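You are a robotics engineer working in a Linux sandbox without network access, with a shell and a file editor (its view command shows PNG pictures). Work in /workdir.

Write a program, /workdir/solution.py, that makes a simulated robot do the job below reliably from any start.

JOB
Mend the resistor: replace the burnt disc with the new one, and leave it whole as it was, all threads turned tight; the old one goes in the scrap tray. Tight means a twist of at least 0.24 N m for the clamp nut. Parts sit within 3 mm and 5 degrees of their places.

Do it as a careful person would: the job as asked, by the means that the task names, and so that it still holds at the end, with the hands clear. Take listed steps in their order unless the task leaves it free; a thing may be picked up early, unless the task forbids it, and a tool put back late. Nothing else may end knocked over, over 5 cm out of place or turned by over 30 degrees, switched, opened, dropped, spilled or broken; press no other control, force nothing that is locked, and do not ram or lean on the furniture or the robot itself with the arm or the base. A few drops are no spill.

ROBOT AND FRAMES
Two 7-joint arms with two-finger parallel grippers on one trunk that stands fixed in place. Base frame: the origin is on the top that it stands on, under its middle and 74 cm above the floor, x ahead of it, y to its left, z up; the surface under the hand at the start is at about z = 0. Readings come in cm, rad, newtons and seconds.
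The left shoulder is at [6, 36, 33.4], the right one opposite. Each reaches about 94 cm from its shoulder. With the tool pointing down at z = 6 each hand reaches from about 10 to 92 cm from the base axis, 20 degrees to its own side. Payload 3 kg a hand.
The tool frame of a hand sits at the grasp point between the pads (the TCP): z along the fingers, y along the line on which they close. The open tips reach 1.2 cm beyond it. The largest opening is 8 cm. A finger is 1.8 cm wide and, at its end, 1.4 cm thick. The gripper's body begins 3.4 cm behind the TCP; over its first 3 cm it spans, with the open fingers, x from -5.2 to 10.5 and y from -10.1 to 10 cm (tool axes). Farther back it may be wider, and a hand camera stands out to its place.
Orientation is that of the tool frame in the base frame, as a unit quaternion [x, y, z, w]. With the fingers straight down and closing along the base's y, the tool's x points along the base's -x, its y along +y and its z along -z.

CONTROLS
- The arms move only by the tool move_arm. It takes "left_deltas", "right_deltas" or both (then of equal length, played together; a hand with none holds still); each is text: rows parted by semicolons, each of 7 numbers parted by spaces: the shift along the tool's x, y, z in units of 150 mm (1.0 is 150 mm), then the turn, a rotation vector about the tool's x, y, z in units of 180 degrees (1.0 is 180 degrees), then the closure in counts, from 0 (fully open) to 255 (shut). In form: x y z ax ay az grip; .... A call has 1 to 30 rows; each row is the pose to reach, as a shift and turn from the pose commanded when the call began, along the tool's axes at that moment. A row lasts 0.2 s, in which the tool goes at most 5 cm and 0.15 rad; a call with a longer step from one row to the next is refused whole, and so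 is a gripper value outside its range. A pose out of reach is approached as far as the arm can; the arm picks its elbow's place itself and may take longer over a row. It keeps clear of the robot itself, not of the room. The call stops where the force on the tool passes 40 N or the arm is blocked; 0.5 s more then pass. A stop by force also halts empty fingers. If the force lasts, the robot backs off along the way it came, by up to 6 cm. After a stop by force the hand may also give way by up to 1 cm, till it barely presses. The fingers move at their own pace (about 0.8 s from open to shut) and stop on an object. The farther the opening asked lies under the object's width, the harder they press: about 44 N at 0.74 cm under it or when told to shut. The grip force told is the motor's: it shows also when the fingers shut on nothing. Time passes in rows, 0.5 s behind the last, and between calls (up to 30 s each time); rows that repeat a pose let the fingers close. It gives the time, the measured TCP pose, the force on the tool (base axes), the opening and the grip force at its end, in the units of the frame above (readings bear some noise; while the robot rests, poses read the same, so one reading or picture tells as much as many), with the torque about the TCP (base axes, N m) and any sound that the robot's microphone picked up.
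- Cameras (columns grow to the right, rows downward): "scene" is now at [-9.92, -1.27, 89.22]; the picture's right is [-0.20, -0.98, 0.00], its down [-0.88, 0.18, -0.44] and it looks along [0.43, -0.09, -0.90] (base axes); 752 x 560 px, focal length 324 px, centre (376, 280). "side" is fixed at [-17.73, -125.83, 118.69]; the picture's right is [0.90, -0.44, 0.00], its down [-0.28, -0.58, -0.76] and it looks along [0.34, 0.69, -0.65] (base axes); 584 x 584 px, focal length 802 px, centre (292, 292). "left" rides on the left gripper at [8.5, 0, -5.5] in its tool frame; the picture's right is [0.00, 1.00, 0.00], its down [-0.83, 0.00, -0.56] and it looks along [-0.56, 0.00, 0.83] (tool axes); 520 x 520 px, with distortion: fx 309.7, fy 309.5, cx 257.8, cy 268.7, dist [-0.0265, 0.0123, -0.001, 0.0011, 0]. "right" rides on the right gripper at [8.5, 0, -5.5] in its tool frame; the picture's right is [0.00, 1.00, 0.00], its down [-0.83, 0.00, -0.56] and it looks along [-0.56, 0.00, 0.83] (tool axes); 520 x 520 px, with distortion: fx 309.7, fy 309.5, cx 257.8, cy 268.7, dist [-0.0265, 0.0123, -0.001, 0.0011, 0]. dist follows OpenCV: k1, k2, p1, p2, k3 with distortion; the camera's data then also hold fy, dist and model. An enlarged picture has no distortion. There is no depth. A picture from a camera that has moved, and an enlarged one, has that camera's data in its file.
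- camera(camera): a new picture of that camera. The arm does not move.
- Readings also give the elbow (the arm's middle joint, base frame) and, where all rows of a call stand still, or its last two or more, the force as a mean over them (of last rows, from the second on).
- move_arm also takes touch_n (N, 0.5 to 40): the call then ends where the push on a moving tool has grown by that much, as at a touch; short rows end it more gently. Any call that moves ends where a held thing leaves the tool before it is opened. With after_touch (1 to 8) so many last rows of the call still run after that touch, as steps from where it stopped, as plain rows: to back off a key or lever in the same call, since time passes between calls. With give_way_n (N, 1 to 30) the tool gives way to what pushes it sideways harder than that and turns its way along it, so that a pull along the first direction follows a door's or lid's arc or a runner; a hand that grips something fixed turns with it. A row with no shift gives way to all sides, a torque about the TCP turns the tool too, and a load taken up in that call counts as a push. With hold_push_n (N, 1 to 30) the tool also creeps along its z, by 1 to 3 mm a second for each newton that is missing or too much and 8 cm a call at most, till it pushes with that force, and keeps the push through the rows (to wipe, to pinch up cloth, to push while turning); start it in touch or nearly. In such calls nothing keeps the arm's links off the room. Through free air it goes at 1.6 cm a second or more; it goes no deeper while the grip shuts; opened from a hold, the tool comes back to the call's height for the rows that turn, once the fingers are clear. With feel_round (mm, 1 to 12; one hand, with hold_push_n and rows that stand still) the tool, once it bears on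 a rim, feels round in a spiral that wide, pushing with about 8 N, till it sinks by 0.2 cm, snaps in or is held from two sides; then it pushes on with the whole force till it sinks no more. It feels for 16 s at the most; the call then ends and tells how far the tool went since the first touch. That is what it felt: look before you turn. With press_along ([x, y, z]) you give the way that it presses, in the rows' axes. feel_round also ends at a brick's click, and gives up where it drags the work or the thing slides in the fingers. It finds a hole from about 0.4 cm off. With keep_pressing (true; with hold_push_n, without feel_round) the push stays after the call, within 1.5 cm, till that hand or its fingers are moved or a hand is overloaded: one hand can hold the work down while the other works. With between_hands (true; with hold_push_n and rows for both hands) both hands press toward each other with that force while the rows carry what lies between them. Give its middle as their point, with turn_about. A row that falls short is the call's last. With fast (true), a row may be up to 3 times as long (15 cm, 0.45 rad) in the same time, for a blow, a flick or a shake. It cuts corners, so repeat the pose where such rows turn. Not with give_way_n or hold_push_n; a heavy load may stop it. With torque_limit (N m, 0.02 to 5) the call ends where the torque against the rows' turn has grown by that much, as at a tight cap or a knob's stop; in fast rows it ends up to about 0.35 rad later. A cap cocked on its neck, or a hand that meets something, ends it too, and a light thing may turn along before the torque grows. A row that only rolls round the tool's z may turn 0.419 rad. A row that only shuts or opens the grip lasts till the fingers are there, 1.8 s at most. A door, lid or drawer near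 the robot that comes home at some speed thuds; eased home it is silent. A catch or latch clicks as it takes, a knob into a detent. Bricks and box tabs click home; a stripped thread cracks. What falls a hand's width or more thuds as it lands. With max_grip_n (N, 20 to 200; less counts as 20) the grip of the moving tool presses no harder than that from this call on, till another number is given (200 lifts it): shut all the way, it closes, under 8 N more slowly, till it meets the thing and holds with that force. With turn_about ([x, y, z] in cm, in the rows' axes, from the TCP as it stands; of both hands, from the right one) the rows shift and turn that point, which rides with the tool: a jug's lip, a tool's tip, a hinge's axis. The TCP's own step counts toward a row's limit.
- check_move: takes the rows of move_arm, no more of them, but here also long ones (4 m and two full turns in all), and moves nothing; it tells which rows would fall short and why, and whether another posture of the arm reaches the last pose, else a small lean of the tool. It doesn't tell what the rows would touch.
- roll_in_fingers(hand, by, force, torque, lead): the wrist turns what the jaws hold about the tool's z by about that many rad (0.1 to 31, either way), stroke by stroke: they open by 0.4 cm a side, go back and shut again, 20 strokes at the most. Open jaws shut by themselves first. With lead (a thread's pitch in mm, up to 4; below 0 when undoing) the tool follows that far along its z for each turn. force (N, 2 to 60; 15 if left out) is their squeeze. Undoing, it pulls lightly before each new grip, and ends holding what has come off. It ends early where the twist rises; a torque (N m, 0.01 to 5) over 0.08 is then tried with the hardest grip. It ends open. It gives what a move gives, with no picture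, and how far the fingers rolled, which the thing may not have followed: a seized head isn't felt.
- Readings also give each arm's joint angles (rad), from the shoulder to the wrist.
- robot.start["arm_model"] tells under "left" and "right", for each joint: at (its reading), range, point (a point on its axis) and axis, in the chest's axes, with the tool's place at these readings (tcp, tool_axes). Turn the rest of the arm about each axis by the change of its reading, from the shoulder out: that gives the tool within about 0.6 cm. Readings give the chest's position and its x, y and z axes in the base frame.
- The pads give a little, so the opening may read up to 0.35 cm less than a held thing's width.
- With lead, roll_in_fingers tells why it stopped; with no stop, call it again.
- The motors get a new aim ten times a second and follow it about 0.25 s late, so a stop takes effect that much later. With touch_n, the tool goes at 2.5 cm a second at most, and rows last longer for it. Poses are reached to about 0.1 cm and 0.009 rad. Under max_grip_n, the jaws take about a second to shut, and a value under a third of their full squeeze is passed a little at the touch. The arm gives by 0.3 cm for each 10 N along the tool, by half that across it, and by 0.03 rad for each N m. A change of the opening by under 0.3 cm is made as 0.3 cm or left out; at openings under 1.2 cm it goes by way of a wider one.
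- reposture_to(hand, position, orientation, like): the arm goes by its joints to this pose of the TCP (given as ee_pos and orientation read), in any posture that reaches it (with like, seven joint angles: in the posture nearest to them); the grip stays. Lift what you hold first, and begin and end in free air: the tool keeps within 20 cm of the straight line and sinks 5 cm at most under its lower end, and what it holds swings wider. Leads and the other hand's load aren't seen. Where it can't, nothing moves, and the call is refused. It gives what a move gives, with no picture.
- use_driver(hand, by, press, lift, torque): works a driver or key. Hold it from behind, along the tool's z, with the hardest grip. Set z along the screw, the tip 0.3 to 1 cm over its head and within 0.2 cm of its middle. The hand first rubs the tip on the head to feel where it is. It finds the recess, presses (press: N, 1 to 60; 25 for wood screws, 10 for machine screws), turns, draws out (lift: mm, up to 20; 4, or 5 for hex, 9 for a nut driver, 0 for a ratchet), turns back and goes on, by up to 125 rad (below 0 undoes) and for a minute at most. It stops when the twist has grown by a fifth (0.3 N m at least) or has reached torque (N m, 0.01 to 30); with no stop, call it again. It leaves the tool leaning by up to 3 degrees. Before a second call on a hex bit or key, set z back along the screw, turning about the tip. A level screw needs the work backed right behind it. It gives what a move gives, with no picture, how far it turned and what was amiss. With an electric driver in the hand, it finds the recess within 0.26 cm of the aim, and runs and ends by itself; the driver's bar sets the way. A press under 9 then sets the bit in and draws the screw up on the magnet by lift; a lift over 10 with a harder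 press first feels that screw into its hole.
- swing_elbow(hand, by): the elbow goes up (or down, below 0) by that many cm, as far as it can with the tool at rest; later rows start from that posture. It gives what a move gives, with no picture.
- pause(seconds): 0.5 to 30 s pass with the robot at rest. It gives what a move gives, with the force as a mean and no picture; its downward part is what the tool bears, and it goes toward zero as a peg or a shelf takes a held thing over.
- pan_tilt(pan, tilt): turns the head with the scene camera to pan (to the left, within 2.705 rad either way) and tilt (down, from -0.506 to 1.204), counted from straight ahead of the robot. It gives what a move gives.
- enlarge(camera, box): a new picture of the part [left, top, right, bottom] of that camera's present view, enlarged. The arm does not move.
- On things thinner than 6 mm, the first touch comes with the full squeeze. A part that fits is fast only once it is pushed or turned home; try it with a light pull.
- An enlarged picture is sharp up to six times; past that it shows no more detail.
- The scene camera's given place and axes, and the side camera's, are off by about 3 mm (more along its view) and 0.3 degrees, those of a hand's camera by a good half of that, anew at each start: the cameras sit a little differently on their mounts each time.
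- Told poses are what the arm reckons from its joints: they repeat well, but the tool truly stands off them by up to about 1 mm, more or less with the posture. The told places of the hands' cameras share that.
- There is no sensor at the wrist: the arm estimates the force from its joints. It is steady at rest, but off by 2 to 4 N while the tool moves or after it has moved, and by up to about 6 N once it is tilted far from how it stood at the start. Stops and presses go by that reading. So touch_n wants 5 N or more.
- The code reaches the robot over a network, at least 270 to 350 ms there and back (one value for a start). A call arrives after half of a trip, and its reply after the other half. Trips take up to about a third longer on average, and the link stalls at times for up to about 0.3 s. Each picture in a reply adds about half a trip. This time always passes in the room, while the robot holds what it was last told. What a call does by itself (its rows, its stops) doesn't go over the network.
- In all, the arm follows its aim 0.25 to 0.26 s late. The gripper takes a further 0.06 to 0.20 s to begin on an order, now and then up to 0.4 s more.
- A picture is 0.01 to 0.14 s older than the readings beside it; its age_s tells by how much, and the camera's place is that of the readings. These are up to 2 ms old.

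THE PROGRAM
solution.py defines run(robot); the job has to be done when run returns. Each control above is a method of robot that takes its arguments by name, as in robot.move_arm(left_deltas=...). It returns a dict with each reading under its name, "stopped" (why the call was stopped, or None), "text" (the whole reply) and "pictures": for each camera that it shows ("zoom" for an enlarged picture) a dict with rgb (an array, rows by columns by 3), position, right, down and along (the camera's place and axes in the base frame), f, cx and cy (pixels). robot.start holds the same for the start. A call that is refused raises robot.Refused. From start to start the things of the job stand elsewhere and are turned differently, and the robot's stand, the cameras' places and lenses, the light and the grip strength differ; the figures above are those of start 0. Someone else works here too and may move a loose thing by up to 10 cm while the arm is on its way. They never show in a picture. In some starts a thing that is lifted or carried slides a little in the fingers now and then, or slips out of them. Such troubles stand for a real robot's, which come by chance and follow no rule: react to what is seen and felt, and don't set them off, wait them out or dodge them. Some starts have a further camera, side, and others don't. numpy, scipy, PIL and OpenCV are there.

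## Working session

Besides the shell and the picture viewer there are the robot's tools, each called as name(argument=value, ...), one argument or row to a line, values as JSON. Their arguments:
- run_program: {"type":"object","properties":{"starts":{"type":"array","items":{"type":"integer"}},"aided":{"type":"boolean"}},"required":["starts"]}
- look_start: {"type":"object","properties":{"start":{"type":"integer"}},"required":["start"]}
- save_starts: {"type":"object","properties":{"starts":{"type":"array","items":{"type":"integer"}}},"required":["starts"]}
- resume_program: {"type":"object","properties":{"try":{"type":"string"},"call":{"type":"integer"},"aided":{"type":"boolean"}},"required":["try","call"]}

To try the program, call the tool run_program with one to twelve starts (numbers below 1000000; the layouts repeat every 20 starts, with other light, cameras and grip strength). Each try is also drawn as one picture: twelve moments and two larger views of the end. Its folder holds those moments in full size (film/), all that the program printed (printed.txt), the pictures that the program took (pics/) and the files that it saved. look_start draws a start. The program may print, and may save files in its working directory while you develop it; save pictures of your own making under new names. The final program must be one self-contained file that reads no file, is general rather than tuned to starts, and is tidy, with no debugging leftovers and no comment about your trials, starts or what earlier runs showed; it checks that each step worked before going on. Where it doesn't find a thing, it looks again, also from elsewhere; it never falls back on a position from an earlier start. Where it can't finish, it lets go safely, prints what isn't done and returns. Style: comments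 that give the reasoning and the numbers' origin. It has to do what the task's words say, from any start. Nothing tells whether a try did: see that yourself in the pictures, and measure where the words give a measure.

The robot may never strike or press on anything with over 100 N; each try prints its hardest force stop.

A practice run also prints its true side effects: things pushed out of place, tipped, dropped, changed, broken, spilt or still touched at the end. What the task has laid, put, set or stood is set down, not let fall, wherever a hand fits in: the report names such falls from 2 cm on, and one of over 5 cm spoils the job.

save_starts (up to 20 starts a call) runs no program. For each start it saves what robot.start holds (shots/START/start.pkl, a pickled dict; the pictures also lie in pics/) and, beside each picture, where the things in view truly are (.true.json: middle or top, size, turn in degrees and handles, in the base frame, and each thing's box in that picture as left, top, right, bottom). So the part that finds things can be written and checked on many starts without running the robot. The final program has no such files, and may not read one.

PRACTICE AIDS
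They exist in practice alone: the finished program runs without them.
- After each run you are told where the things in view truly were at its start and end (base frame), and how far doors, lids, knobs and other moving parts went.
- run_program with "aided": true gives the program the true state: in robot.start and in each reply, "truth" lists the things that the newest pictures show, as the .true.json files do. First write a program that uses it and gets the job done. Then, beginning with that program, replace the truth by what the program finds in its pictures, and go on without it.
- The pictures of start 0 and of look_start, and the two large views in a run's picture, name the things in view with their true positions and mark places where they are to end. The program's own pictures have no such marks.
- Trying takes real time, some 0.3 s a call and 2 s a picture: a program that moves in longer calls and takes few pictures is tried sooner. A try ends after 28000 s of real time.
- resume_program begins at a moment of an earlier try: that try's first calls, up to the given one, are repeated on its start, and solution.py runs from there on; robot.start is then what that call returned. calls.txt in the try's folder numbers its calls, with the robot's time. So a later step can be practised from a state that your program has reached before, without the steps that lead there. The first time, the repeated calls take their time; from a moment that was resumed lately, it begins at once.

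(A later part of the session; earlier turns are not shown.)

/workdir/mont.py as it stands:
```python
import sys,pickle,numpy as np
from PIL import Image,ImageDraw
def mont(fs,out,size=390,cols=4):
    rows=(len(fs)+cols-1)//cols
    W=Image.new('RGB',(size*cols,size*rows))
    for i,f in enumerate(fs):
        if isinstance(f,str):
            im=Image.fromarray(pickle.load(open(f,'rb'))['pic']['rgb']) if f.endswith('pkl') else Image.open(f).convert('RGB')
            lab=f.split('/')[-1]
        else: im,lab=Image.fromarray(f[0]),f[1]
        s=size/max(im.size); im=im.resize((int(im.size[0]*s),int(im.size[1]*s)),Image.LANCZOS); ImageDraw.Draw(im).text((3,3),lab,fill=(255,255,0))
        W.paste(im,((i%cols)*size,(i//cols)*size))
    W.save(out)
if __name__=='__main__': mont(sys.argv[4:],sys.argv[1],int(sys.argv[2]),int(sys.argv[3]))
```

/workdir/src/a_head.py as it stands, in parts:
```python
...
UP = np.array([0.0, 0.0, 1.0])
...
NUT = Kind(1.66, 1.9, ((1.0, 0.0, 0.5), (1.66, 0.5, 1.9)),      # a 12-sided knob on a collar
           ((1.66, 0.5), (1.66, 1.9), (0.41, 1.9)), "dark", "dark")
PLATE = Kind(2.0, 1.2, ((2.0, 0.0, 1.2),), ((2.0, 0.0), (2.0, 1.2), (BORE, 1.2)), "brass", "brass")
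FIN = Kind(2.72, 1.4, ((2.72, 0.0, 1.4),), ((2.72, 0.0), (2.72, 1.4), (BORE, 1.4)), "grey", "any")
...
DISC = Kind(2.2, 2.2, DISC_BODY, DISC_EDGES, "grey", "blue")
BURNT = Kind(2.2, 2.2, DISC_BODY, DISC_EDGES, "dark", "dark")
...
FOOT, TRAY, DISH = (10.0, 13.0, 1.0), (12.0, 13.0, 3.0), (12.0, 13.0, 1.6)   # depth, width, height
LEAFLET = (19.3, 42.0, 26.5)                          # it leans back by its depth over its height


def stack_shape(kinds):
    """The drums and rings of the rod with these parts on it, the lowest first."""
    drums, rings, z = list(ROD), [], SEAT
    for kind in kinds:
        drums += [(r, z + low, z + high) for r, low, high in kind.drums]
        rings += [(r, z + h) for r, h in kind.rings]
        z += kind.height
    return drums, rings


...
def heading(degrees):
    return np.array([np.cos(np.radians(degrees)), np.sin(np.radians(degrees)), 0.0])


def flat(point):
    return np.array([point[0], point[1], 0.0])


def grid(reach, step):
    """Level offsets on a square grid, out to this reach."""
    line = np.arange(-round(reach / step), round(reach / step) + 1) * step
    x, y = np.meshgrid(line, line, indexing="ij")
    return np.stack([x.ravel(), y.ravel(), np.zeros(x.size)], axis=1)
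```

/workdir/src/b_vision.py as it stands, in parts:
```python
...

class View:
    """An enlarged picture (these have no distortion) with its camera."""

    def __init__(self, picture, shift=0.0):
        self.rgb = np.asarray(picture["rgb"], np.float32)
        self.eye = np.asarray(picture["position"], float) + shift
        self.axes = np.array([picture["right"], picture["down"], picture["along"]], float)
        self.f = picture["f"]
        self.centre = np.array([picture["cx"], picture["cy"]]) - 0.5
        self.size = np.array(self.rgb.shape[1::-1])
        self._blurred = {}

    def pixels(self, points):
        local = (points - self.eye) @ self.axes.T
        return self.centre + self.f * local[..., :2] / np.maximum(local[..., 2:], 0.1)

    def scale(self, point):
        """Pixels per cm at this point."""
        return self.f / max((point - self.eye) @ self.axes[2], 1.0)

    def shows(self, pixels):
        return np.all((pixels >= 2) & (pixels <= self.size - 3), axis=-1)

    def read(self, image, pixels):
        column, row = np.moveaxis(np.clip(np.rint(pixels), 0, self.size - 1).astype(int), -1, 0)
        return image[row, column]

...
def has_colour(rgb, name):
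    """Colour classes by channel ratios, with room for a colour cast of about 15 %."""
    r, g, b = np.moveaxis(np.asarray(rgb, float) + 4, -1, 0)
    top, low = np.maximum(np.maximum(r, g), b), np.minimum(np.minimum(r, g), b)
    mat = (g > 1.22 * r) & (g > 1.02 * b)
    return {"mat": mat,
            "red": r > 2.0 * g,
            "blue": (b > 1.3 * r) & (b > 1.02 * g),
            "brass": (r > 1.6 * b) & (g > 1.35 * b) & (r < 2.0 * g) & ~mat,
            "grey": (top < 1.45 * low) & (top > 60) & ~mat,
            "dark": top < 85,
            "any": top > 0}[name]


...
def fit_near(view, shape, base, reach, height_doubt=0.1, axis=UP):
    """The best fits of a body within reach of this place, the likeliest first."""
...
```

```bash
cd /workdir && sed -n '/^def run/,$p' runs/008_start0/solution.py; sed -E 's/ q \[[^]]*\]//; s/ j \[[^]]*\]//' runs/008_start0/printed.txt | cut -c1-260 | tail -75
```

```text
def run(robot):
    a=A(robot); h='right'; S=np.array([31,-5.5,0.])
    def st():
        r=robot.camera(camera='right'); tr(r,'nut','foot')
        return [t for t in r['truth'] if 'foot' in t['name']][0]['yaw']
    L=np.radians(288); o=cnt(4.2); b=np.radians(161)
    rows(a,h,[(0,0,0,0,0,-b*i/8,o) for i in range(1,9)]+[(0,0,0.05,0,0,-b,o)],'back')
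    for k in range(3):
        r=rows(a,h,[(0,0,0,0,0,0,255)]+[(0,0,0,0,0,L*i/13,255) for i in range(1,14)],'turn',max_grip_n=20)
        st()
        rows(a,h,[(0,0,0,0,0,0,o)]+[(0,0,0,0,0,-L*i/13,o) for i in range(1,14)]+[(0,0,0.1,0,0,-L,o)],'back')
    a.g(h,255,max_grip_n=200)
    n=0
    for k in range(15):
        rows(a,h,[(0,0,0,0,0,np.radians(18)*i/3,255) for i in range(1,4)],'step')
        show(robot.pause(seconds=0.5),h,'   pause')
        if abs(st()+91)>8: break
    a.g(h,o); st()
     clamp nut [31.1, -5.5, 16.8] -54.0 0
     resistor foot [31.1, -5.5, 8.5] -91.0 0
back t 164.0 p [31.0, -5.5, 17.26] F [-0.8, 1.4, -0.8] T [0.13, -0.23, 0.17] w 4.16 0.1 | None []
turn t 168.3 p [31.06, -5.52, 17.25] F [-1.4, 0.6, -0.5] T [0.2, -0.27, 0.11] w 3.36 17.0 | None []
     clamp nut [31.1, -5.5, 16.7] 18.0 0
     resistor foot [31.1, -5.5, 8.5] -91.0 0
back t 173.1 p [31.03, -5.49, 17.21] F [-0.2, 0.4, 0.0] T [0.13, -0.18, 0.23] w 4.16 0.1 | None []
turn t 177.3 p [31.07, -5.47, 17.12] F [0.3, -0.8, 0.2] T [0.35, -0.23, 0.17] w 3.36 16.5 | None []
     clamp nut [31.1, -5.5, 16.6] 90.0 0
     resistor foot [31.1, -5.5, 8.5] -91.0 0
back t 182.7 p [31.06, -5.47, 16.99] F [0.2, -0.1, 1.3] T [0.12, -0.02, 0.17] w 4.16 0.1 | None []
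grip t 184.1 p [31.06, -5.46, 17.0] F [-0.5, 0.2, 1.2] T [0.14, -0.04, 0.18] w 3.4 43.6 | None []
step t 185.7 p [31.06, -5.46, 16.99] F [0.5, 0.1, -1.7] T [0.2, -0.07, 0.05] w 3.4 44.4 | None []
   pause t 187.0 p [31.06, -5.46, 16.99] F [0.7, 0.0, -1.8] T [0.17, -0.07, 0.02] w 3.4 43.7 | None []
     clamp nut [31.1, -5.5, 16.6] 72.0 0
     resistor foot [31.1, -5.5, 8.5] -91.0 0
step t 189.1 p [31.06, -5.46, 16.98] F [-0.4, 0.0, -0.4] T [0.23, -0.1, 0.2] w 3.4 44.2 | None []
   pause t 190.5 p [31.06, -5.46, 16.98] F [-0.3, -0.2, -0.4] T [0.22, -0.12, 0.21] w 3.4 44.0 | None []
     clamp nut [31.1, -5.5, 16.6] 54.0 0
     resistor foot [31.1, -5.5, 8.5] -91.0 0
step t 192.5 p [31.06, -5.46, 16.98] F [-0.2, -0.3, 0.4] T [0.25, -0.13, -0.03] w 3.4 44.0 | None []
   pause t 193.9 p [31.06, -5.46, 16.98] F [-0.1, -0.2, 0.4] T [0.26, -0.14, -0.02] w 3.4 44.0 | None []
     clamp nut [31.1, -5.5, 16.6] 36.0 0
     resistor foot [31.1, -5.5, 8.5] -91.0 0
step t 195.8 p [31.06, -5.46, 16.97] F [0.0, -1.1, -0.1] T [0.15, -0.16, 0.12] w 3.4 44.5 | None []
   pause t 197.2 p [31.06, -5.46, 16.97] F [0.0, -1.4, 0.4] T [0.14, -0.15, 0.04] w 3.4 43.8 | None []
     clamp nut [31.1, -5.5, 16.6] 18.0 0
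     resistor foot [31.1, -5.5, 8.5] -91.0 0
step t 199.9 p [31.06, -5.46, 16.97] F [0.1, 0.5, 0.0] T [0.15, -0.16, 0.13] w 3.4 44.3 | None []
   pause t 201.3 p [31.06, -5.46, 16.97] F [-0.3, 0.1, 0.0] T [0.14, -0.18, 0.19] w 3.4 43.8 | None []
     clamp nut [31.1, -5.5, 16.6] 0.0 0
     resistor foot [31.1, -5.5, 8.5] -91.0 0
step t 203.4 p [31.06, -5.46, 16.96] F [0.7, 1.6, -3.2] T [0.08, -0.17, 0.04] w 3.4 44.1 | None []
   pause t 204.8 p [31.05, -5.46, 16.96] F [1.3, 1.7, -3.9] T [0.04, -0.07, 0.03] w 3.4 44.1 | None []
     clamp nut [31.1, -5.5, 16.6] -18.0 0
     resistor foot [31.1, -5.5, 8.5] -91.0 0
step t 206.7 p [31.05, -5.46, 16.96] F [0.0, 0.9, -4.2] T [0.08, -0.08, 0.16] w 3.4 44.0 | None []
   pause t 208.1 p [31.05, -5.46, 16.96] F [0.3, 1.0, -4.5] T [0.09, -0.05, 0.18] w 3.4 44.2 | None []
     clamp nut [31.1, -5.5, 16.6] -36.0 0
     resistor foot [31.1, -5.5, 8.5] -91.0 0
step t 210.1 p [31.06, -5.47, 16.95] F [-1.1, 0.7, -2.6] T [0.02, -0.23, 0.05] w 3.4 44.0 | None []
   pause t 211.4 p [31.06, -5.47, 16.95] F [0.3, 1.2, -4.0] T [0.0, -0.18, 0.04] w 3.4 44.1 | None []
     clamp nut [31.1, -5.5, 16.6] -54.0 0
     resistor foot [31.1, -5.5, 8.5] -91.0 0
step t 213.4 p [31.06, -5.47, 16.95] F [1.6, 2.4, -4.4] T [0.06, -0.14, 0.14] w 3.4 43.8 | None []
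   pause t 214.8 p [31.06, -5.47, 16.95] F [1.9, 1.7, -3.8] T [0.09, -0.21, 0.17] w 3.4 43.7 | None []
     clamp nut [31.1, -5.5, 16.6] -72.0 0
     resistor foot [31.1, -5.5, 8.5] -91.0 0
step t 216.7 p [31.06, -5.47, 16.95] F [2.1, 2.6, -3.2] T [0.01, -0.01, 0.11] w 3.4 43.7 | None []
   pause t 218.1 p [31.05, -5.47, 16.95] F [2.8, 2.3, -3.3] T [0.04, 0.03, 0.12] w 3.4 43.9 | None []
     clamp nut [31.1, -5.5, 16.6] -90.0 0
     resistor foot [31.1, -5.5, 8.5] -91.0 0
step t 220.1 p [31.05, -5.47, 16.94] F [0.6, 0.2, -2.6] T [0.12, 0.05, 0.11] w 3.4 44.5 | None []
   pause t 221.4 p [31.06, -5.47, 16.94] F [0.6, 0.2, -2.6] T [0.16, 0.02, 0.11] w 3.4 43.8 | None []
     clamp nut [31.1, -5.5, 16.6] -108.0 0
     resistor foot [31.1, -5.5, 8.5] -91.0 0
step t 223.5 p [31.06, -5.47, 16.94] F [-0.2, 1.9, -3.5] T [-0.05, -0.14, 0.16] w 3.4 43.4 | None []
   pause t 224.8 p [31.06, -5.47, 16.94] F [0.2, 2.9, -4.3] T [-0.09, -0.06, 0.13] w 3.4 44.2 | None []
     clamp nut [31.1, -5.5, 16.6] -126.0 0
     resistor foot [31.1, -5.5, 8.5] -91.0 0
step t 226.9 p [31.07, -5.47, 16.93] F [0.8, 1.4, -2.6] T [0.11, 0.0, 0.15] w 3.4 43.9 | None []
   pause t 228.3 p [31.07, -5.47, 16.93] F [1.4, 1.1, -2.7] T [0.13, 0.0, 0.17] w 3.4 43.9 | None []
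     clamp nut [31.1, -5.5, 16.6] -143.0 0
     resistor foot [31.1, -5.5, 8.5] -91.0 0
step t 230.5 p [31.07, -5.46, 16.93] F [0.3, 2.2, -5.1] T [0.24, -0.13, 0.02] w 3.4 43.9 | None []
   pause t 231.9 p [31.07, -5.46, 16.93] F [0.0, 0.8, -3.6] T [0.21, -0.19, -0.03] w 3.4 44.4 | None []
     clamp nut [31.1, -5.5, 16.5] -162.0 0
     resistor foot [31.1, -5.5, 8.5] -91.0 0
step t 233.9 p [31.07, -5.47, 16.93] F [-0.8, 0.2, -3.2] T [0.18, -0.33, 0.04] w 3.4 43.8 | None []
   pause t 235.3 p [31.07, -5.47, 16.93] F [0.6, 1.5, -5.3] T [0.21, -0.17, -0.03] w 3.4 44.1 | None []
     clamp nut [31.1, -5.5, 16.5] -180.0 0
     resistor foot [31.1, -5.5, 8.5] -91.0 0
grip t 237.8 p [31.07, -5.46, 17.02] F [-0.6, 0.9, -1.3] T [0.08, -0.23, 0.03] w 4.2 0.0 | None []
     clamp nut [31.1, -5.5, 16.5] -180.0 0
     resistor foot [31.1, -5.5, 8.5] -91.0 0
```

```bash
cd /workdir && python3 - <<'E'
import pickle,json,numpy as np
exec(open('src/a_head.py').read()+open('src/b_vision.py').read())
np.set_printoptions(precision=2,suppress=True,linewidth=200)
for i in range(20):
    d=pickle.load(open(f'shots/{i}/start.pkl','rb'))
    T={t['name']:t for t in json.load(open(f'shots/{i}/pics/000_scene.true.json'))['things']}
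    v=View(d['pictures']['scene'])
    S=flat(T['clamp nut']['centre']); D=flat(T['new disc']['centre']); 
    g=lambda P: np.median(v.read(v.rgb,v.pixels(P+grid(0.3,0.3))),0).astype(int)
    L=T['leaflet']; n=heading(L['yaw']+90); Lc=np.array(L['centre'])
    print(i,S[:2],'mat',g(S+[0,-13,0]),'dish',g(D+[0,3.8,0.4]),'foot',g(S+[0,5.3,1]),'tray',g(S+[2,-27,0.4]),'leaf',g(Lc-n*8+[0,0,-11]+heading(L['yaw'])*-16),'disc',g(D+[0,1.3,2.6]),g(D+[-2.2,0,1.5]), {k:(round(d['pictures'][k]['f']),d['pictures'][k]['rgb'].shape[0]) for k in d['pictures']})
p=d['pictures']['right']; print({k:v for k,v in p.items() if k!='rgb'})
for i in range(0,20,3):
    d=pickle.load(open(f'shots/{i}/start.pkl','rb')); p=d['pictures']['right']
    R=Rotation.from_quat(d['right_orientation']).as_matrix()
    print((np.array(p['position'])-d['right_ee_pos'])@R, np.array(p['along'])@R,np.array(p['right'])@R)
E
```

```text
0 [31.  -5.5] mat [ 79 109  85] dish [233 224 205] foot [86 86 86] tray [192  51  44] leaf [215 208 185] disc [123 124 119] [ 96 108 113] {'scene': (324, 560), 'right': (310, 520), 'left': (310, 520), 'side': (802, 584)}
1 [ 31.  -10.5] mat [61 89 75] dish [170 172 170] foot [63 68 73] tray [136  36  33] leaf [179 182 178] disc [125 131 131] [51 72 94] {'scene': (320, 560), 'right': (310, 520), 'left': (310, 520), 'side': (791, 584)}
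2 [26.  -5.5] mat [ 81 101  78] dish [222 201 177] foot [82 78 75] tray [178  46  40] leaf [199 181 155] disc [141 133 123] [109 105 101] {'scene': (356, 560), 'right': (310, 520), 'left': (310, 520), 'side': (729, 584)}
3 [31.  -5.5] mat [ 76 100  75] dish [235 215 192] foot [84 80 77] tray [170  42  32] leaf [230 209 182] disc [126 116 106] [80 90 96] {'scene': (356, 560), 'right': (310, 520), 'left': (310, 520), 'side': (623, 584)}
4 [31.  -0.5] mat [56 79 66] dish [167 163 159] foot [55 56 59] tray [133  32  26] leaf [162 155 149] disc [83 81 80] [65 72 82] {'scene': (298, 560), 'right': (310, 520), 'left': (310, 520), 'side': (599, 584)}
5 [31.  -0.5] mat [54 85 71] dish [168 177 174] foot [60 66 70] tray [135  39  34] leaf [161 167 160] disc [ 98 105 105] [ 75  95 109] {'scene': (299, 560), 'right': (310, 520), 'left': (310, 520), 'side': (802, 584)}
6 [31.   4.5] mat [73 96 74] dish [216 194 180] foot [71 68 68] tray [171  44  38] leaf [202 180 165] disc [110 101  99] [ 88 100 113] {'scene': (353, 560), 'right': (310, 520), 'left': (310, 520), 'side': (499, 584)}
7 [26.  -0.5] mat [65 99 83] dish [188 197 196] foot [68 75 80] tray [153  43  36] leaf [189 192 185] disc [108 114 110] [ 98 114 124] {'scene': (376, 560), 'right': (310, 520), 'left': (310, 520), 'side': (558, 584)}
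8 [26.   4.5] mat [ 83 113  87] dish [223 210 190] foot [80 80 78] tray [180  49  40] leaf [231 216 190] disc [121 118 111] [115 115 108] {'scene': (283, 560), 'right': (310, 520), 'left': (310, 520), 'side': (598, 584)}
9 [26.  -0.5] mat [66 93 75] dish [182 179 170] foot [66 68 71] tray [144  38  33] leaf [166 162 149] disc [ 99 100  98] [173 174 171] {'scene': (283, 560), 'right': (310, 520), 'left': (310, 520), 'side': (802, 584)}
10 [31.  -0.5] mat [ 68 100  84] dish [211 211 208] foot [70 73 78] tray [167  45  39] leaf [203 201 193] disc [105 107 107] [ 77  93 114] {'scene': (385, 560), 'right': (310, 520), 'left': (310, 520), 'side': (646, 584)}
11 [31.  -5.5] mat [ 76 110  91] dish [227 229 220] foot [78 84 88] tray [181  46  41] leaf [212 211 198] disc [116 121 121] [214 218 214] {'scene': (313, 560), 'right': (310, 520), 'left': (310, 520), 'side': (802, 584)}
12 [31.  -5.5] mat [42 62 51] dish [130 128 124] foot [45 47 50] tray [104  25  22] leaf [132 128 122] disc [69 71 72] [60 65 71] {'scene': (352, 560), 'right': (310, 520), 'left': (310, 520), 'side': (631, 584)}
13 [26.   4.5] mat [ 73 102  89] dish [182 179 182] foot [72 75 82] tray [160  48  44] leaf [209 206 206] disc [118 117 119] [ 62  84 109] {'scene': (339, 560), 'right': (310, 520), 'left': (310, 520), 'side': (683, 584)}
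14 [31.  -0.5] mat [66 97 82] dish [201 203 201] foot [70 77 82] tray [150  38  35] leaf [183 183 178] disc [105 108 110] [ 77  92 104] {'scene': (308, 560), 'right': (310, 520), 'left': (310, 520), 'side': (639, 584)}
15 [31.  -0.5] mat [ 73 101  83] dish [214 204 199] foot [77 77 81] tray [171  50  42] leaf [209 204 192] disc [113 112 116] [74 82 98] {'scene': (328, 560), 'right': (310, 520), 'left': (310, 520), 'side': (619, 584)}
16 [31.  -5.5] mat [68 98 80] dish [196 194 187] foot [73 77 80] tray [155  43  37] leaf [192 188 175] disc [101 102 102] [54 72 87] {'scene': (364, 560), 'right': (310, 520), 'left': (310, 520), 'side': (621, 584)}
17 [31.  -5.5] mat [56 78 60] dish [180 173 155] foot [60 59 59] tray [141  33  26] leaf [167 159 140] disc [80 82 76] [59 79 88] {'scene': (346, 560), 'right': (310, 520), 'left': (310, 520), 'side': (655, 584)}
18 [31.  -0.5] mat [ 84 115  90] dish [244 228 212] foot [91 89 89] tray [192  50  42] leaf [237 222 201] disc [132 127 121] [ 96 107 117] {'scene': (323, 560), 'right': (310, 520), 'left': (310, 520), 'side': (802, 584)}
19 [21.   4.5] mat [ 89 123 102] dish [223 214 207] foot [76 76 81] tray [196  52  46] leaf [217 207 196] disc [115 113 116] [211 207 206] {'scene': (290, 560), 'right': (310, 520), 'left': (310, 520), 'side': (603, 584)}
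{'position': array([39.51, -6.26, 44.61]), 'right': array([ 0.,  1., -0.]), 'down': array([ 0.83, -0.  ,  0.56]), 'along': array([ 0.56, -0.  , -0.83]), 'f': 309.7, 'cx': 257.8, 'cy': 268.7, 'fy': 309.5, 'dist': array([-0.03,  0.01, -0.  ,  0.  ,  0.  ]), 'model': 'radial', 'age_s': 0.113}
[ 8.6   0.   -5.41] [-0.56 -0.    0.83] [-0.  1.  0.]
[ 8.61 -0.03 -5.43] [-0.56 -0.    0.83] [0. 1. 0.]
[ 8.63 -0.05 -5.41] [-0.56  0.    0.83] [ 0.  1. -0.]
[ 8.6  -0.05 -5.41] [-0.56  0.    0.83] [-0.  1. -0.]
[ 8.6  -0.04 -5.43] [-0.56 -0.    0.83] [0. 1. 0.]
[ 8.6  -0.03 -5.42] [-0.56 -0.    0.83] [-0.  1.  0.]
[ 8.62 -0.01 -5.41] [-0.56  0.    0.83] [-0.  1. -0.]
```

```bash
cd /workdir && python3 - <<'E'
s=open('src/b_vision.py').read()
s=s.replace('''class View:
    """An enlarged picture (these have no distortion) with its camera."""

    def __init__(self, picture, shift=0.0):
        self.rgb = np.asarray(picture["rgb"], np.float32)
''','''def balanced(rgb):
    """The picture with the light's strength and tint taken out, where it shows enough of the mat."""
    rgb = np.asarray(rgb, np.float32)
    greenish = (rgb[..., 1] > 1.15 * rgb[..., 0]) & (rgb[..., 1] > 1.05 * rgb[..., 2])
    if greenish.mean() < 0.1:
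        return rgb
    return rgb * (MAT_COLOUR / np.median(rgb[greenish], axis=0)).astype(np.float32)


class View:
    """An enlarged picture (these have no distortion) with its camera."""

    def __init__(self, picture, shift=0.0):
        self.rgb = balanced(picture["rgb"])
''')
s=s.replace('''    """Colour classes by channel ratios, with room for a colour cast of about 15 %."""''','''    """Colour classes by channel ratios, which shadows leave nearly unchanged."""''')
s=s.replace('''            "dark": top < 85,
''','''            "white": (top < 1.4 * low) & (low > 120),
            "dark": (top < 105) & ~mat,
''')
s+='''

def rectangle(depth, width, z):
    """Points round a level rectangle."""
    ticks = np.linspace(-0.5, 0.5, 6)
    border = [(a, b) for a in ticks for b in ticks if max(abs(a), abs(b)) == 0.5]
    return np.array([(a * depth, b * width, z) for a, b in border])


def box_marks(size, colour):
    """Its colour just inside a box's outline, and mat just outside."""
    depth, width, height = size
    inside = [rectangle(depth - inset, width - inset, height / 2) for inset in (1.4, 4.0)]
    return (np.vstack(inside), colour), (rectangle(depth + 2, width + 2, height / 2), "mat")


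def leaflet_marks():
    """Paper on the leaning sheet, and mat before its foot and beside its lower half."""
    depth, width, height = LEAFLET

    def on_sheet(ups, acrosses):
        return [((u - 0.5) * depth, a * width, u * height) for u in ups for a in acrosses]

    across = np.linspace(-0.48, 0.48, 9)
    before = [(-depth / 2 - 1.0, a * width, 0) for a in across]
    return ((np.array(on_sheet((0.03, 0.25, 0.5, 0.95), across)), "white"),
            (np.array(before + on_sheet((0.05, 0.15, 0.25, 0.35), (-0.525, 0.525))), "mat"))


def match_marks(view, marks, near, reach):
    """Where on the mat, and how turned, the marks best meet their colours; and how well (0 to 1)."""
    layers = [cv2.GaussianBlur(has_colour(view.rgb, name).astype(np.float32), (0, 0),
                               0.4 * view.scale(near)) for _, name in marks]
    yaw, turn = 0.0, 90.0
    for step, turn_step in ((1.5, 10.0), (0.5, 3.0), (0.2, 1.0)):
        places, yaws = near + grid(reach, step), yaw + np.arange(-turn, turn + 0.1, turn_step)
        scores = np.ones((len(yaws), len(places)))
        for score, angle in zip(scores, yaws):
            for (points, _), layer in zip(marks, layers):
                pixels = view.pixels(places[:, None] + points @ turned(angle).T)
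                score *= np.mean(view.read(layer, pixels) * view.shows(pixels), axis=1)
        row, column = np.unravel_index(scores.argmax(), scores.shape)
        near, yaw, reach, turn = places[column], yaws[row], 1.5 * step, turn_step
    return near, yaw, scores.max()
'''
open('src/b_vision.py','w').write(s)
s=open('src/a_head.py').read()
s=s.replace('''

def stack_shape''','''MAT_COLOUR = np.array([70.0, 100.0, 80.0])            # as the cameras show it in plain light


def stack_shape''')
s=s.replace('''def flat(point):''','''def turned(degrees):
    """The matrix of a turn about the upright."""
    return Rotation.from_rotvec(UP * np.radians(degrees)).as_matrix()


def flat(point):''')
open('src/a_head.py','w').write(s)
E
cat > ts.py <<'E'
import pickle,json,time,numpy as np
exec(open('src/a_head.py').read()+open('src/b_vision.py').read())
np.set_printoptions(precision=1,suppress=True,linewidth=200)
for i in range(20):
    d=pickle.load(open(f'shots/{i}/start.pkl','rb'))
    T={t['name']:t for t in json.load(open(f'shots/{i}/pics/000_scene.true.json'))['things']}
    v=View(d['pictures']['scene'])
    S=flat(T['clamp nut']['centre']); D=flat(T['new disc']['centre']); L=T['leaflet']
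    t=time.time(); s=''
    for n,m,tr,ty in (('foot',box_marks(FOOT,'dark'),S,0),('tray',box_marks(TRAY,'red'),S+[2,-29,0],0),('dish',box_marks(DISH,'white'),D,T['new disc']['yaw']),('leaf',leaflet_marks(),flat(L['centre']),L['yaw']+90)):
        p,y,sc=match_marks(v,m,np.array([40,0,0.]),50)
        s+=' %s %s y%4.0f %.2f |'%(n,(p-tr)[:2],(y-ty+45)%90-45,sc)
    print(i,s,'%.1fs'%(time.time()-t))
E
python3 ts.py
```

```text
0  foot [-28.3   6. ] y  -4 0.65 | tray [0.7 1.1] y   0 0.64 | dish [0.5 0.7] y   0 0.89 | leaf [0.3 0.3] y  -1 0.64 | 1.6s
1  foot [0. 0.] y  -4 0.66 | tray [1.  0.4] y  17 0.51 | dish [0.  0.1] y   2 0.96 | leaf [-6.1 -0.1] y   3 0.57 | 1.5s
2  foot [-23.6   5.5] y   1 0.67 | tray [0.5 1. ] y   2 0.55 | dish [0.3 0.2] y   1 0.91 | leaf [-3.5  0. ] y  -5 0.59 | 1.6s
3  foot [0. 0.] y   0 0.70 | tray [ 0.  -1.3] y   1 0.67 | dish [-0.2 -0.1] y  -1 0.96 | leaf [-0.5 -0.3] y   0 0.68 | 1.5s
4  foot [0.5 0.2] y   1 0.68 | tray [0.3 1.2] y   0 0.62 | dish [0.3 0.4] y   0 0.92 | leaf [-0.1  0. ] y   0 0.60 | 1.5s
5  foot [0.  0.3] y  -2 0.70 | tray [-0.5  1.7] y   3 0.67 | dish [-0.4  0.5] y   1 0.94 | leaf [-0.9  0. ] y  -1 0.66 | 1.5s
6  foot [ 0.  -0.5] y   0 0.70 | tray [-0.2  0.3] y   0 0.68 | dish [-0.4 -0.6] y   0 0.89 | leaf [-0.7 -0.4] y   1 0.63 | 1.5s
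7  foot [-0.3  0.2] y  -1 0.70 | tray [-0.3  1. ] y   0 0.70 | dish [-0.4  0.3] y   0 0.95 | leaf [-3.3  1.3] y   0 0.58 | 1.5s
8  foot [ 0.7 -0.5] y   3 0.70 | tray [0.3 0.5] y   0 0.66 | dish [ 0.3 -0.3] y  -1 0.94 | leaf [-5.4 -0.6] y   0 0.60 | 1.5s
9  foot [0.8 0.2] y   0 0.72 | tray [0.9 0.2] y  -5 0.58 | dish [0.7 0.5] y  -1 0.91 | leaf [-1.9  0.3] y   0 0.58 | 1.5s
10  foot [0.4 0. ] y   2 0.70 | tray [-0.2  0. ] y  -1 0.74 | dish [ 0.2 -0.2] y  -2 0.90 | leaf [-7.   0.3] y   8 0.59 | 1.6s
11  foot [ 0.7 -0.2] y  -1 0.70 | tray [0.7 1.1] y  -1 0.62 | dish [0.8 0. ] y  -2 0.95 | leaf [ 0.4 -0.1] y   0 0.57 | 1.5s
12  foot [ 0.4 -0.3] y  -3 0.68 | tray [0.3 0.5] y  -1 0.63 | dish [ 0.2 -0.1] y  -1 0.89 | leaf [-5.8 -0.3] y   4 0.62 | 1.6s
13  foot [ 0.5 -0.2] y   1 0.69 | tray [0.5 0.5] y  -1 0.69 | dish [0.2 0. ] y  -1 0.89 | leaf [-5.5 -0.6] y   7 0.60 | 1.5s
14  foot [-28.    0.4] y  -1 0.64 | tray [0.7 0.2] y   0 0.64 | dish [ 0.2 -0.1] y   0 0.94 | leaf [-4.8 -1.6] y   3 0.57 | 1.5s
15  foot [-27.8   0. ] y  -1 0.65 | tray [0.8 0.8] y  -1 0.64 | dish [ 0.5 -0.2] y  -2 0.87 | leaf [ 0.1 -0.1] y   0 0.63 | 1.5s
16  foot [0. 0.] y  -1 0.70 | tray [ 0.4 -0.3] y   4 0.60 | dish [-0.1  0.1] y  -1 0.93 | leaf [ 0.  -0.1] y   0 0.65 | 1.5s
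17  foot [ 0.3 -0.5] y   0 0.70 | tray [0.7 0.5] y   0 0.66 | dish [ 0.2 -0.1] y   1 0.94 | leaf [ 0.2 -0.3] y   0 0.65 | 1.5s
18  foot [-0.2  0. ] y  -2 0.70 | tray [-0.2 -1. ] y   1 0.67 | dish [-0.1  0.1] y  -2 0.89 | leaf [-6.6  1.2] y   6 0.57 | 1.5s
19  foot [ 1.2 -0.2] y  -2 0.71 | tray [ 1.  -1.5] y   0 0.68 | dish [0.5 0.1] y   2 0.76 | leaf [0.5 0.1] y   1 0.64 | 1.5s
```

```bash
cd /workdir && python3 - <<'E'
import pickle,json,time,numpy as np
exec(open('src/a_head.py').read()+open('src/b_vision.py').read())
from mont import mont
ims=[]
for i in (0,10,13,18):
    d=pickle.load(open(f'shots/{i}/start.pkl','rb'))
    T={t['name']:t for t in json.load(open(f'shots/{i}/pics/000_scene.true.json'))['things']}
    L=T['leaflet']; print(L)
    for cam in ('scene','side'):
        v=View(d['pictures'][cam]); K=3
        im=cv2.resize(np.clip(v.rgb,0,255).astype(np.uint8),None,fx=K,fy=K,interpolation=cv2.INTER_CUBIC)
        allp=[]
        for (pts,n),c in zip(leaflet_marks(),((255,0,0),(255,255,0))):
            P=flat(L['centre'])+pts@turned(L['yaw']+90).T
            for u in v.pixels(P): cv2.circle(im,tuple(int(x) for x in np.rint((u+0.5)*K)),3,c,-1); allp.append((u+.5)*K)
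        c=np.mean(allp,0).astype(int); s=350 if cam=='scene' else 450
        ims.append((im[max(c[1]-s,0):c[1]+s,max(c[0]-s,0):c[0]+s],f'{i}{cam}'))
mont(ims,'tmp/a.png',500,4)
E
```

```text
{'name': 'leaflet', 'centre': [58.9, -15.3, 13.3], 'size': [42.0, 19.3, 26.5], 'yaw': -86.0, 'tilt': 0, 'foot_top_z': [0.0, 26.5], 'box': [292, 120, 442, 247]}
{'name': 'leaflet', 'centre': [57.8, 4.7, 13.3], 'size': [42.0, 19.3, 26.5], 'yaw': -83.0, 'tilt': 0, 'foot_top_z': [0.0, 26.5], 'box': [284, 108, 465, 233]}
{'name': 'leaflet', 'centre': [52.6, -1.1, 13.3], 'size': [42.0, 19.3, 26.5], 'yaw': -97.0, 'tilt': 0, 'foot_top_z': [0.0, 26.5], 'box': [297, 128, 464, 247]}
{'name': 'leaflet', 'centre': [56.8, 3.8, 13.3], 'size': [42.0, 19.3, 26.5], 'yaw': -93.0, 'tilt': 0, 'foot_top_z': [0.0, 26.5], 'box': [327, 125, 483, 245]}
```

View /workdir/tmp/a.png

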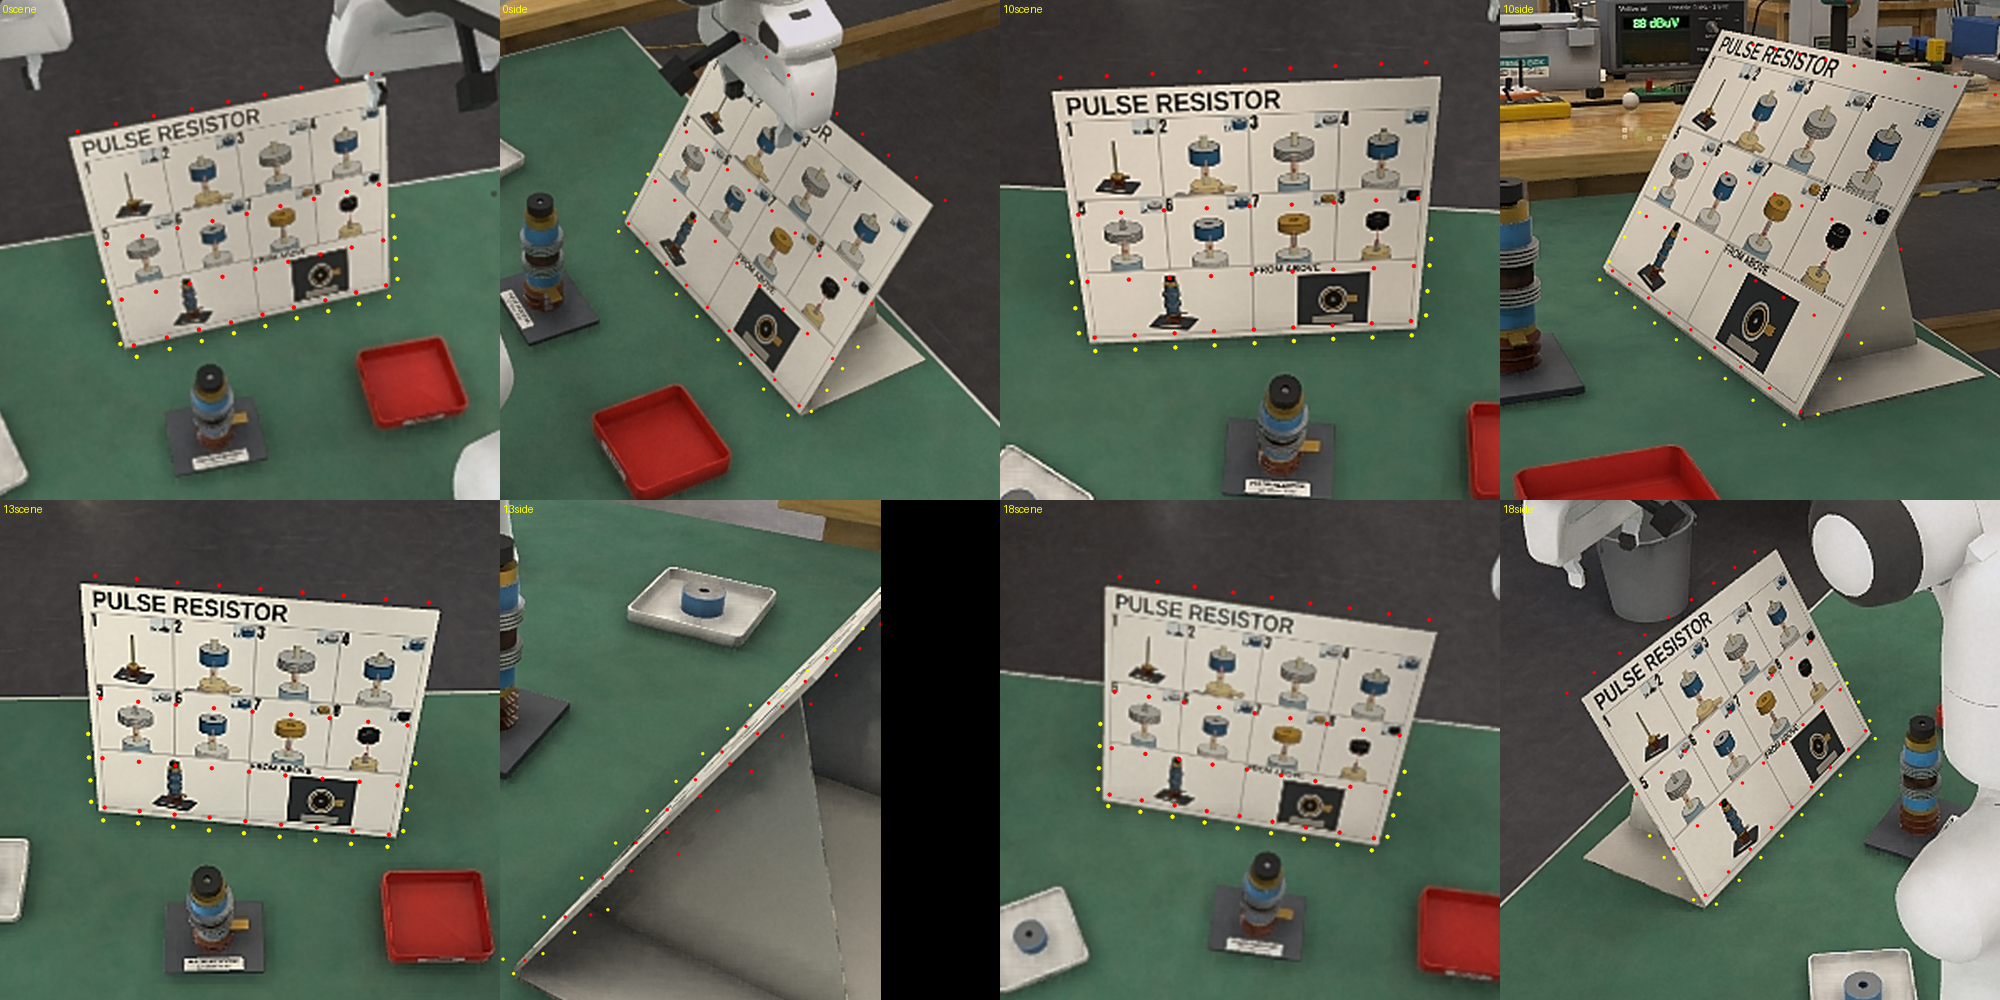

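```bash
cd /workdir && python3 - <<'E'
s=open('src/a_head.py').read()
s=s.replace("LEAFLET = (19.3, 42.0, 26.5)                          # it leans back by its depth over its height","LEAFLET = (13.5, 42.0, 26.5)                          # an A3 sheet that leans back by its depth")
open('src/a_head.py','w').write(s)
s=open('src/b_vision.py').read()
s=s.replace('''        places, yaws = near + grid(reach, step), yaw + np.arange(-turn, turn + 0.1, turn_step)
''','''        places, yaws = near + grid(reach, step), yaw + np.arange(-turn, turn + 0.1, turn_step)
        places = places[on_mat(places)]
''')
open('src/b_vision.py','w').write(s)
s=open('src/a_head.py').read()
s+='''

def on_mat(points):
    """Which points lie on the working part of the mat: clear of the robot's pole and the edges."""
    x, y = points[..., 0], points[..., 1]
    return (x > -5) & (x < 70) & (np.abs(y) < 58) & (np.hypot(x, y) > 11)
'''
open('src/a_head.py','w').write(s)
E
sed -i "s/flat(L\['centre'\]),L\['yaw'\]+90/flat(L['centre'])-2.9*heading(L['yaw']+90),L['yaw']+90/" ts.py; python3 ts.py
```

```text
0  foot [0.7 0.3] y  -3 0.69 | tray [0.7 1.1] y   0 0.64 | dish [0.5 0.7] y   0 0.89 | leaf [0.2 0.5] y  -1 0.74 | 1.2s
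1  foot [0. 0.] y  -4 0.66 | tray [1.  0.4] y  17 0.51 | dish [0.  0.1] y   2 0.96 | leaf [ 0.1 -0.1] y   0 0.78 | 1.1s
2  foot [ 0.1 -0.3] y   1 0.66 | tray [0.5 1. ] y   2 0.55 | dish [0.3 0.2] y   1 0.91 | leaf [0.  0.2] y  -1 0.71 | 1.1s
3  foot [0. 0.] y   0 0.70 | tray [ 0.  -1.3] y   1 0.67 | dish [-0.2 -0.1] y  -1 0.96 | leaf [-0.3 -0.2] y   1 0.76 | 1.1s
4  foot [0.5 0.2] y   1 0.68 | tray [0.3 1.2] y   0 0.62 | dish [0.3 0.4] y   0 0.92 | leaf [0.1 0.1] y   1 0.76 | 1.1s
5  foot [0.  0.3] y  -2 0.70 | tray [-0.5  1.7] y   3 0.67 | dish [-0.4  0.5] y   1 0.94 | leaf [-1.1  0.5] y  -1 0.77 | 1.1s
6  foot [ 0.  -0.5] y   0 0.70 | tray [-0.2  0.3] y   0 0.68 | dish [-0.4 -0.6] y   0 0.89 | leaf [-0.4 -0.4] y   1 0.76 | 1.1s
7  foot [-0.3  0.2] y  -1 0.70 | tray [-0.3  1. ] y   0 0.70 | dish [-0.4  0.3] y   0 0.95 | leaf [-0.6  0.2] y   0 0.77 | 1.1s
8  foot [ 0.7 -0.5] y   3 0.70 | tray [0.3 0.5] y   0 0.66 | dish [ 0.3 -0.3] y  -1 0.94 | leaf [ 0.1 -0.5] y   0 0.76 | 1.1s
9  foot [0.8 0.2] y   0 0.72 | tray [0.9 0.2] y  -5 0.58 | dish [0.7 0.5] y  -1 0.91 | leaf [0.5 0.2] y   0 0.75 | 1.1s
10  foot [0.4 0. ] y   2 0.70 | tray [-0.2  0. ] y  -1 0.74 | dish [ 0.2 -0.2] y  -2 0.90 | leaf [-0.1  0.2] y  -1 0.77 | 1.1s
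11  foot [ 0.7 -0.2] y  -1 0.70 | tray [0.7 1.1] y  -1 0.62 | dish [0.8 0. ] y  -2 0.95 | leaf [0.5 0.1] y   0 0.71 | 1.1s
12  foot [ 0.4 -0.3] y  -3 0.68 | tray [0.3 0.5] y  -1 0.63 | dish [ 0.2 -0.1] y  -1 0.89 | leaf [ 0.1 -0.5] y  -1 0.73 | 1.1s
13  foot [ 0.5 -0.2] y   1 0.69 | tray [0.5 0.5] y  -1 0.69 | dish [0.2 0. ] y  -1 0.89 | leaf [ 0.3 -0.1] y   0 0.79 | 1.1s
14  foot [ 0.7 -0.5] y  -2 0.70 | tray [0.7 0.2] y   0 0.64 | dish [ 0.2 -0.1] y   0 0.94 | leaf [ 0.4 -0.5] y   0 0.76 | 1.1s
15  foot [ 0.9 -0.3] y   0 0.68 | tray [0.8 0.8] y  -1 0.64 | dish [ 0.5 -0.2] y  -2 0.87 | leaf [ 0.3 -0. ] y   0 0.75 | 1.1s
16  foot [0. 0.] y  -1 0.70 | tray [ 0.4 -0.3] y   4 0.60 | dish [-0.1  0.1] y  -1 0.93 | leaf [ 0.1 -0.1] y   1 0.77 | 1.1s
17  foot [ 0.3 -0.5] y   0 0.70 | tray [0.7 0.5] y   0 0.66 | dish [ 0.2 -0.1] y   1 0.94 | leaf [ 0.5 -0.3] y   1 0.76 | 1.1s
18  foot [-0.2  0. ] y  -2 0.70 | tray [-0.2 -1. ] y   1 0.67 | dish [-0.1  0.1] y  -2 0.89 | leaf [-0.4  0. ] y   0 0.77 | 1.1s
19  foot [ 1.2 -0.2] y  -2 0.71 | tray [ 1.  -1.5] y   0 0.68 | dish [0.5 0.1] y   2 0.76 | leaf [ 0.7 -0.1] y   0 0.76 | 1.1s
```

```bash
cd /workdir && cat > tr.py <<'E'
import pickle,sys,time
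exec(open('src/a_head.py').read()+open('src/b_vision.py').read())
from mont import mont
np.set_printoptions(precision=3,suppress=True,linewidth=150)
full=[DISC,FIN,BURNT,FIN,DISC,PLATE,NUT]; S=np.array([31,-5.5,0]); R='runs/006_start0/'
ims=[]
for n,k in [('rod0',6),('plate_see',6),('plate_pre',6),('disc_see',5),('disc_pre',5),('fin_see',4),('fin_pre',4),('burnt_see',3)]:
    d=pickle.load(open(R+n+'.pkl','rb')); v=View(d['pic'],-d['R']@[0.19,0.04,-0.06])
    fit=fit_near(v,stack_shape(full[:k]),S,0.6,0.05)[0]; print(n,fit.base,fit.share)
    K=3
    im=cv2.resize(np.clip(v.rgb*1.3,0,255).astype(np.uint8),None,fx=K,fy=K,interpolation=cv2.INTER_CUBIC)
    for r,z in ((0.5,15.1),(0.4,16.98),(0.3,17.1)):
        for a in range(0,360,15):
            u=v.pixels(fit.base+heading(a)*r+UP*z); cv2.circle(im,tuple(int(x) for x in np.rint((u+.5)*K-.5)),2,(255,0,255),-1)
    c=((v.pixels(fit.base+UP*16)+.5)*K).astype(int); s=int(1.5*K*v.scale(fit.base+UP*16))
    ims.append((im[max(c[1]-s,0):c[1]+s,max(c[0]-s,0):c[0]+s],n))
mont(ims,'tmp/a.png',490,4)
E
python3 tr.py
```

```text
rod0 [30.987 -5.513 -0.005] 0.9919786096256684
plate_see [30.998 -5.5    0.003] 0.9681647940074907
plate_pre [31.017 -5.518  0.008] 0.9574468085106383
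disc_see [30.982 -5.519 -0.012] 0.9722222222222222
disc_pre [31.042 -5.511  0.018] 0.9186602870813397
fin_see [30.943 -5.5   -0.01 ] 0.9924812030075187
fin_pre [30.963 -5.518 -0.017] 1.0
burnt_see [30.96  -5.541 -0.008] 0.9967845659163987
```

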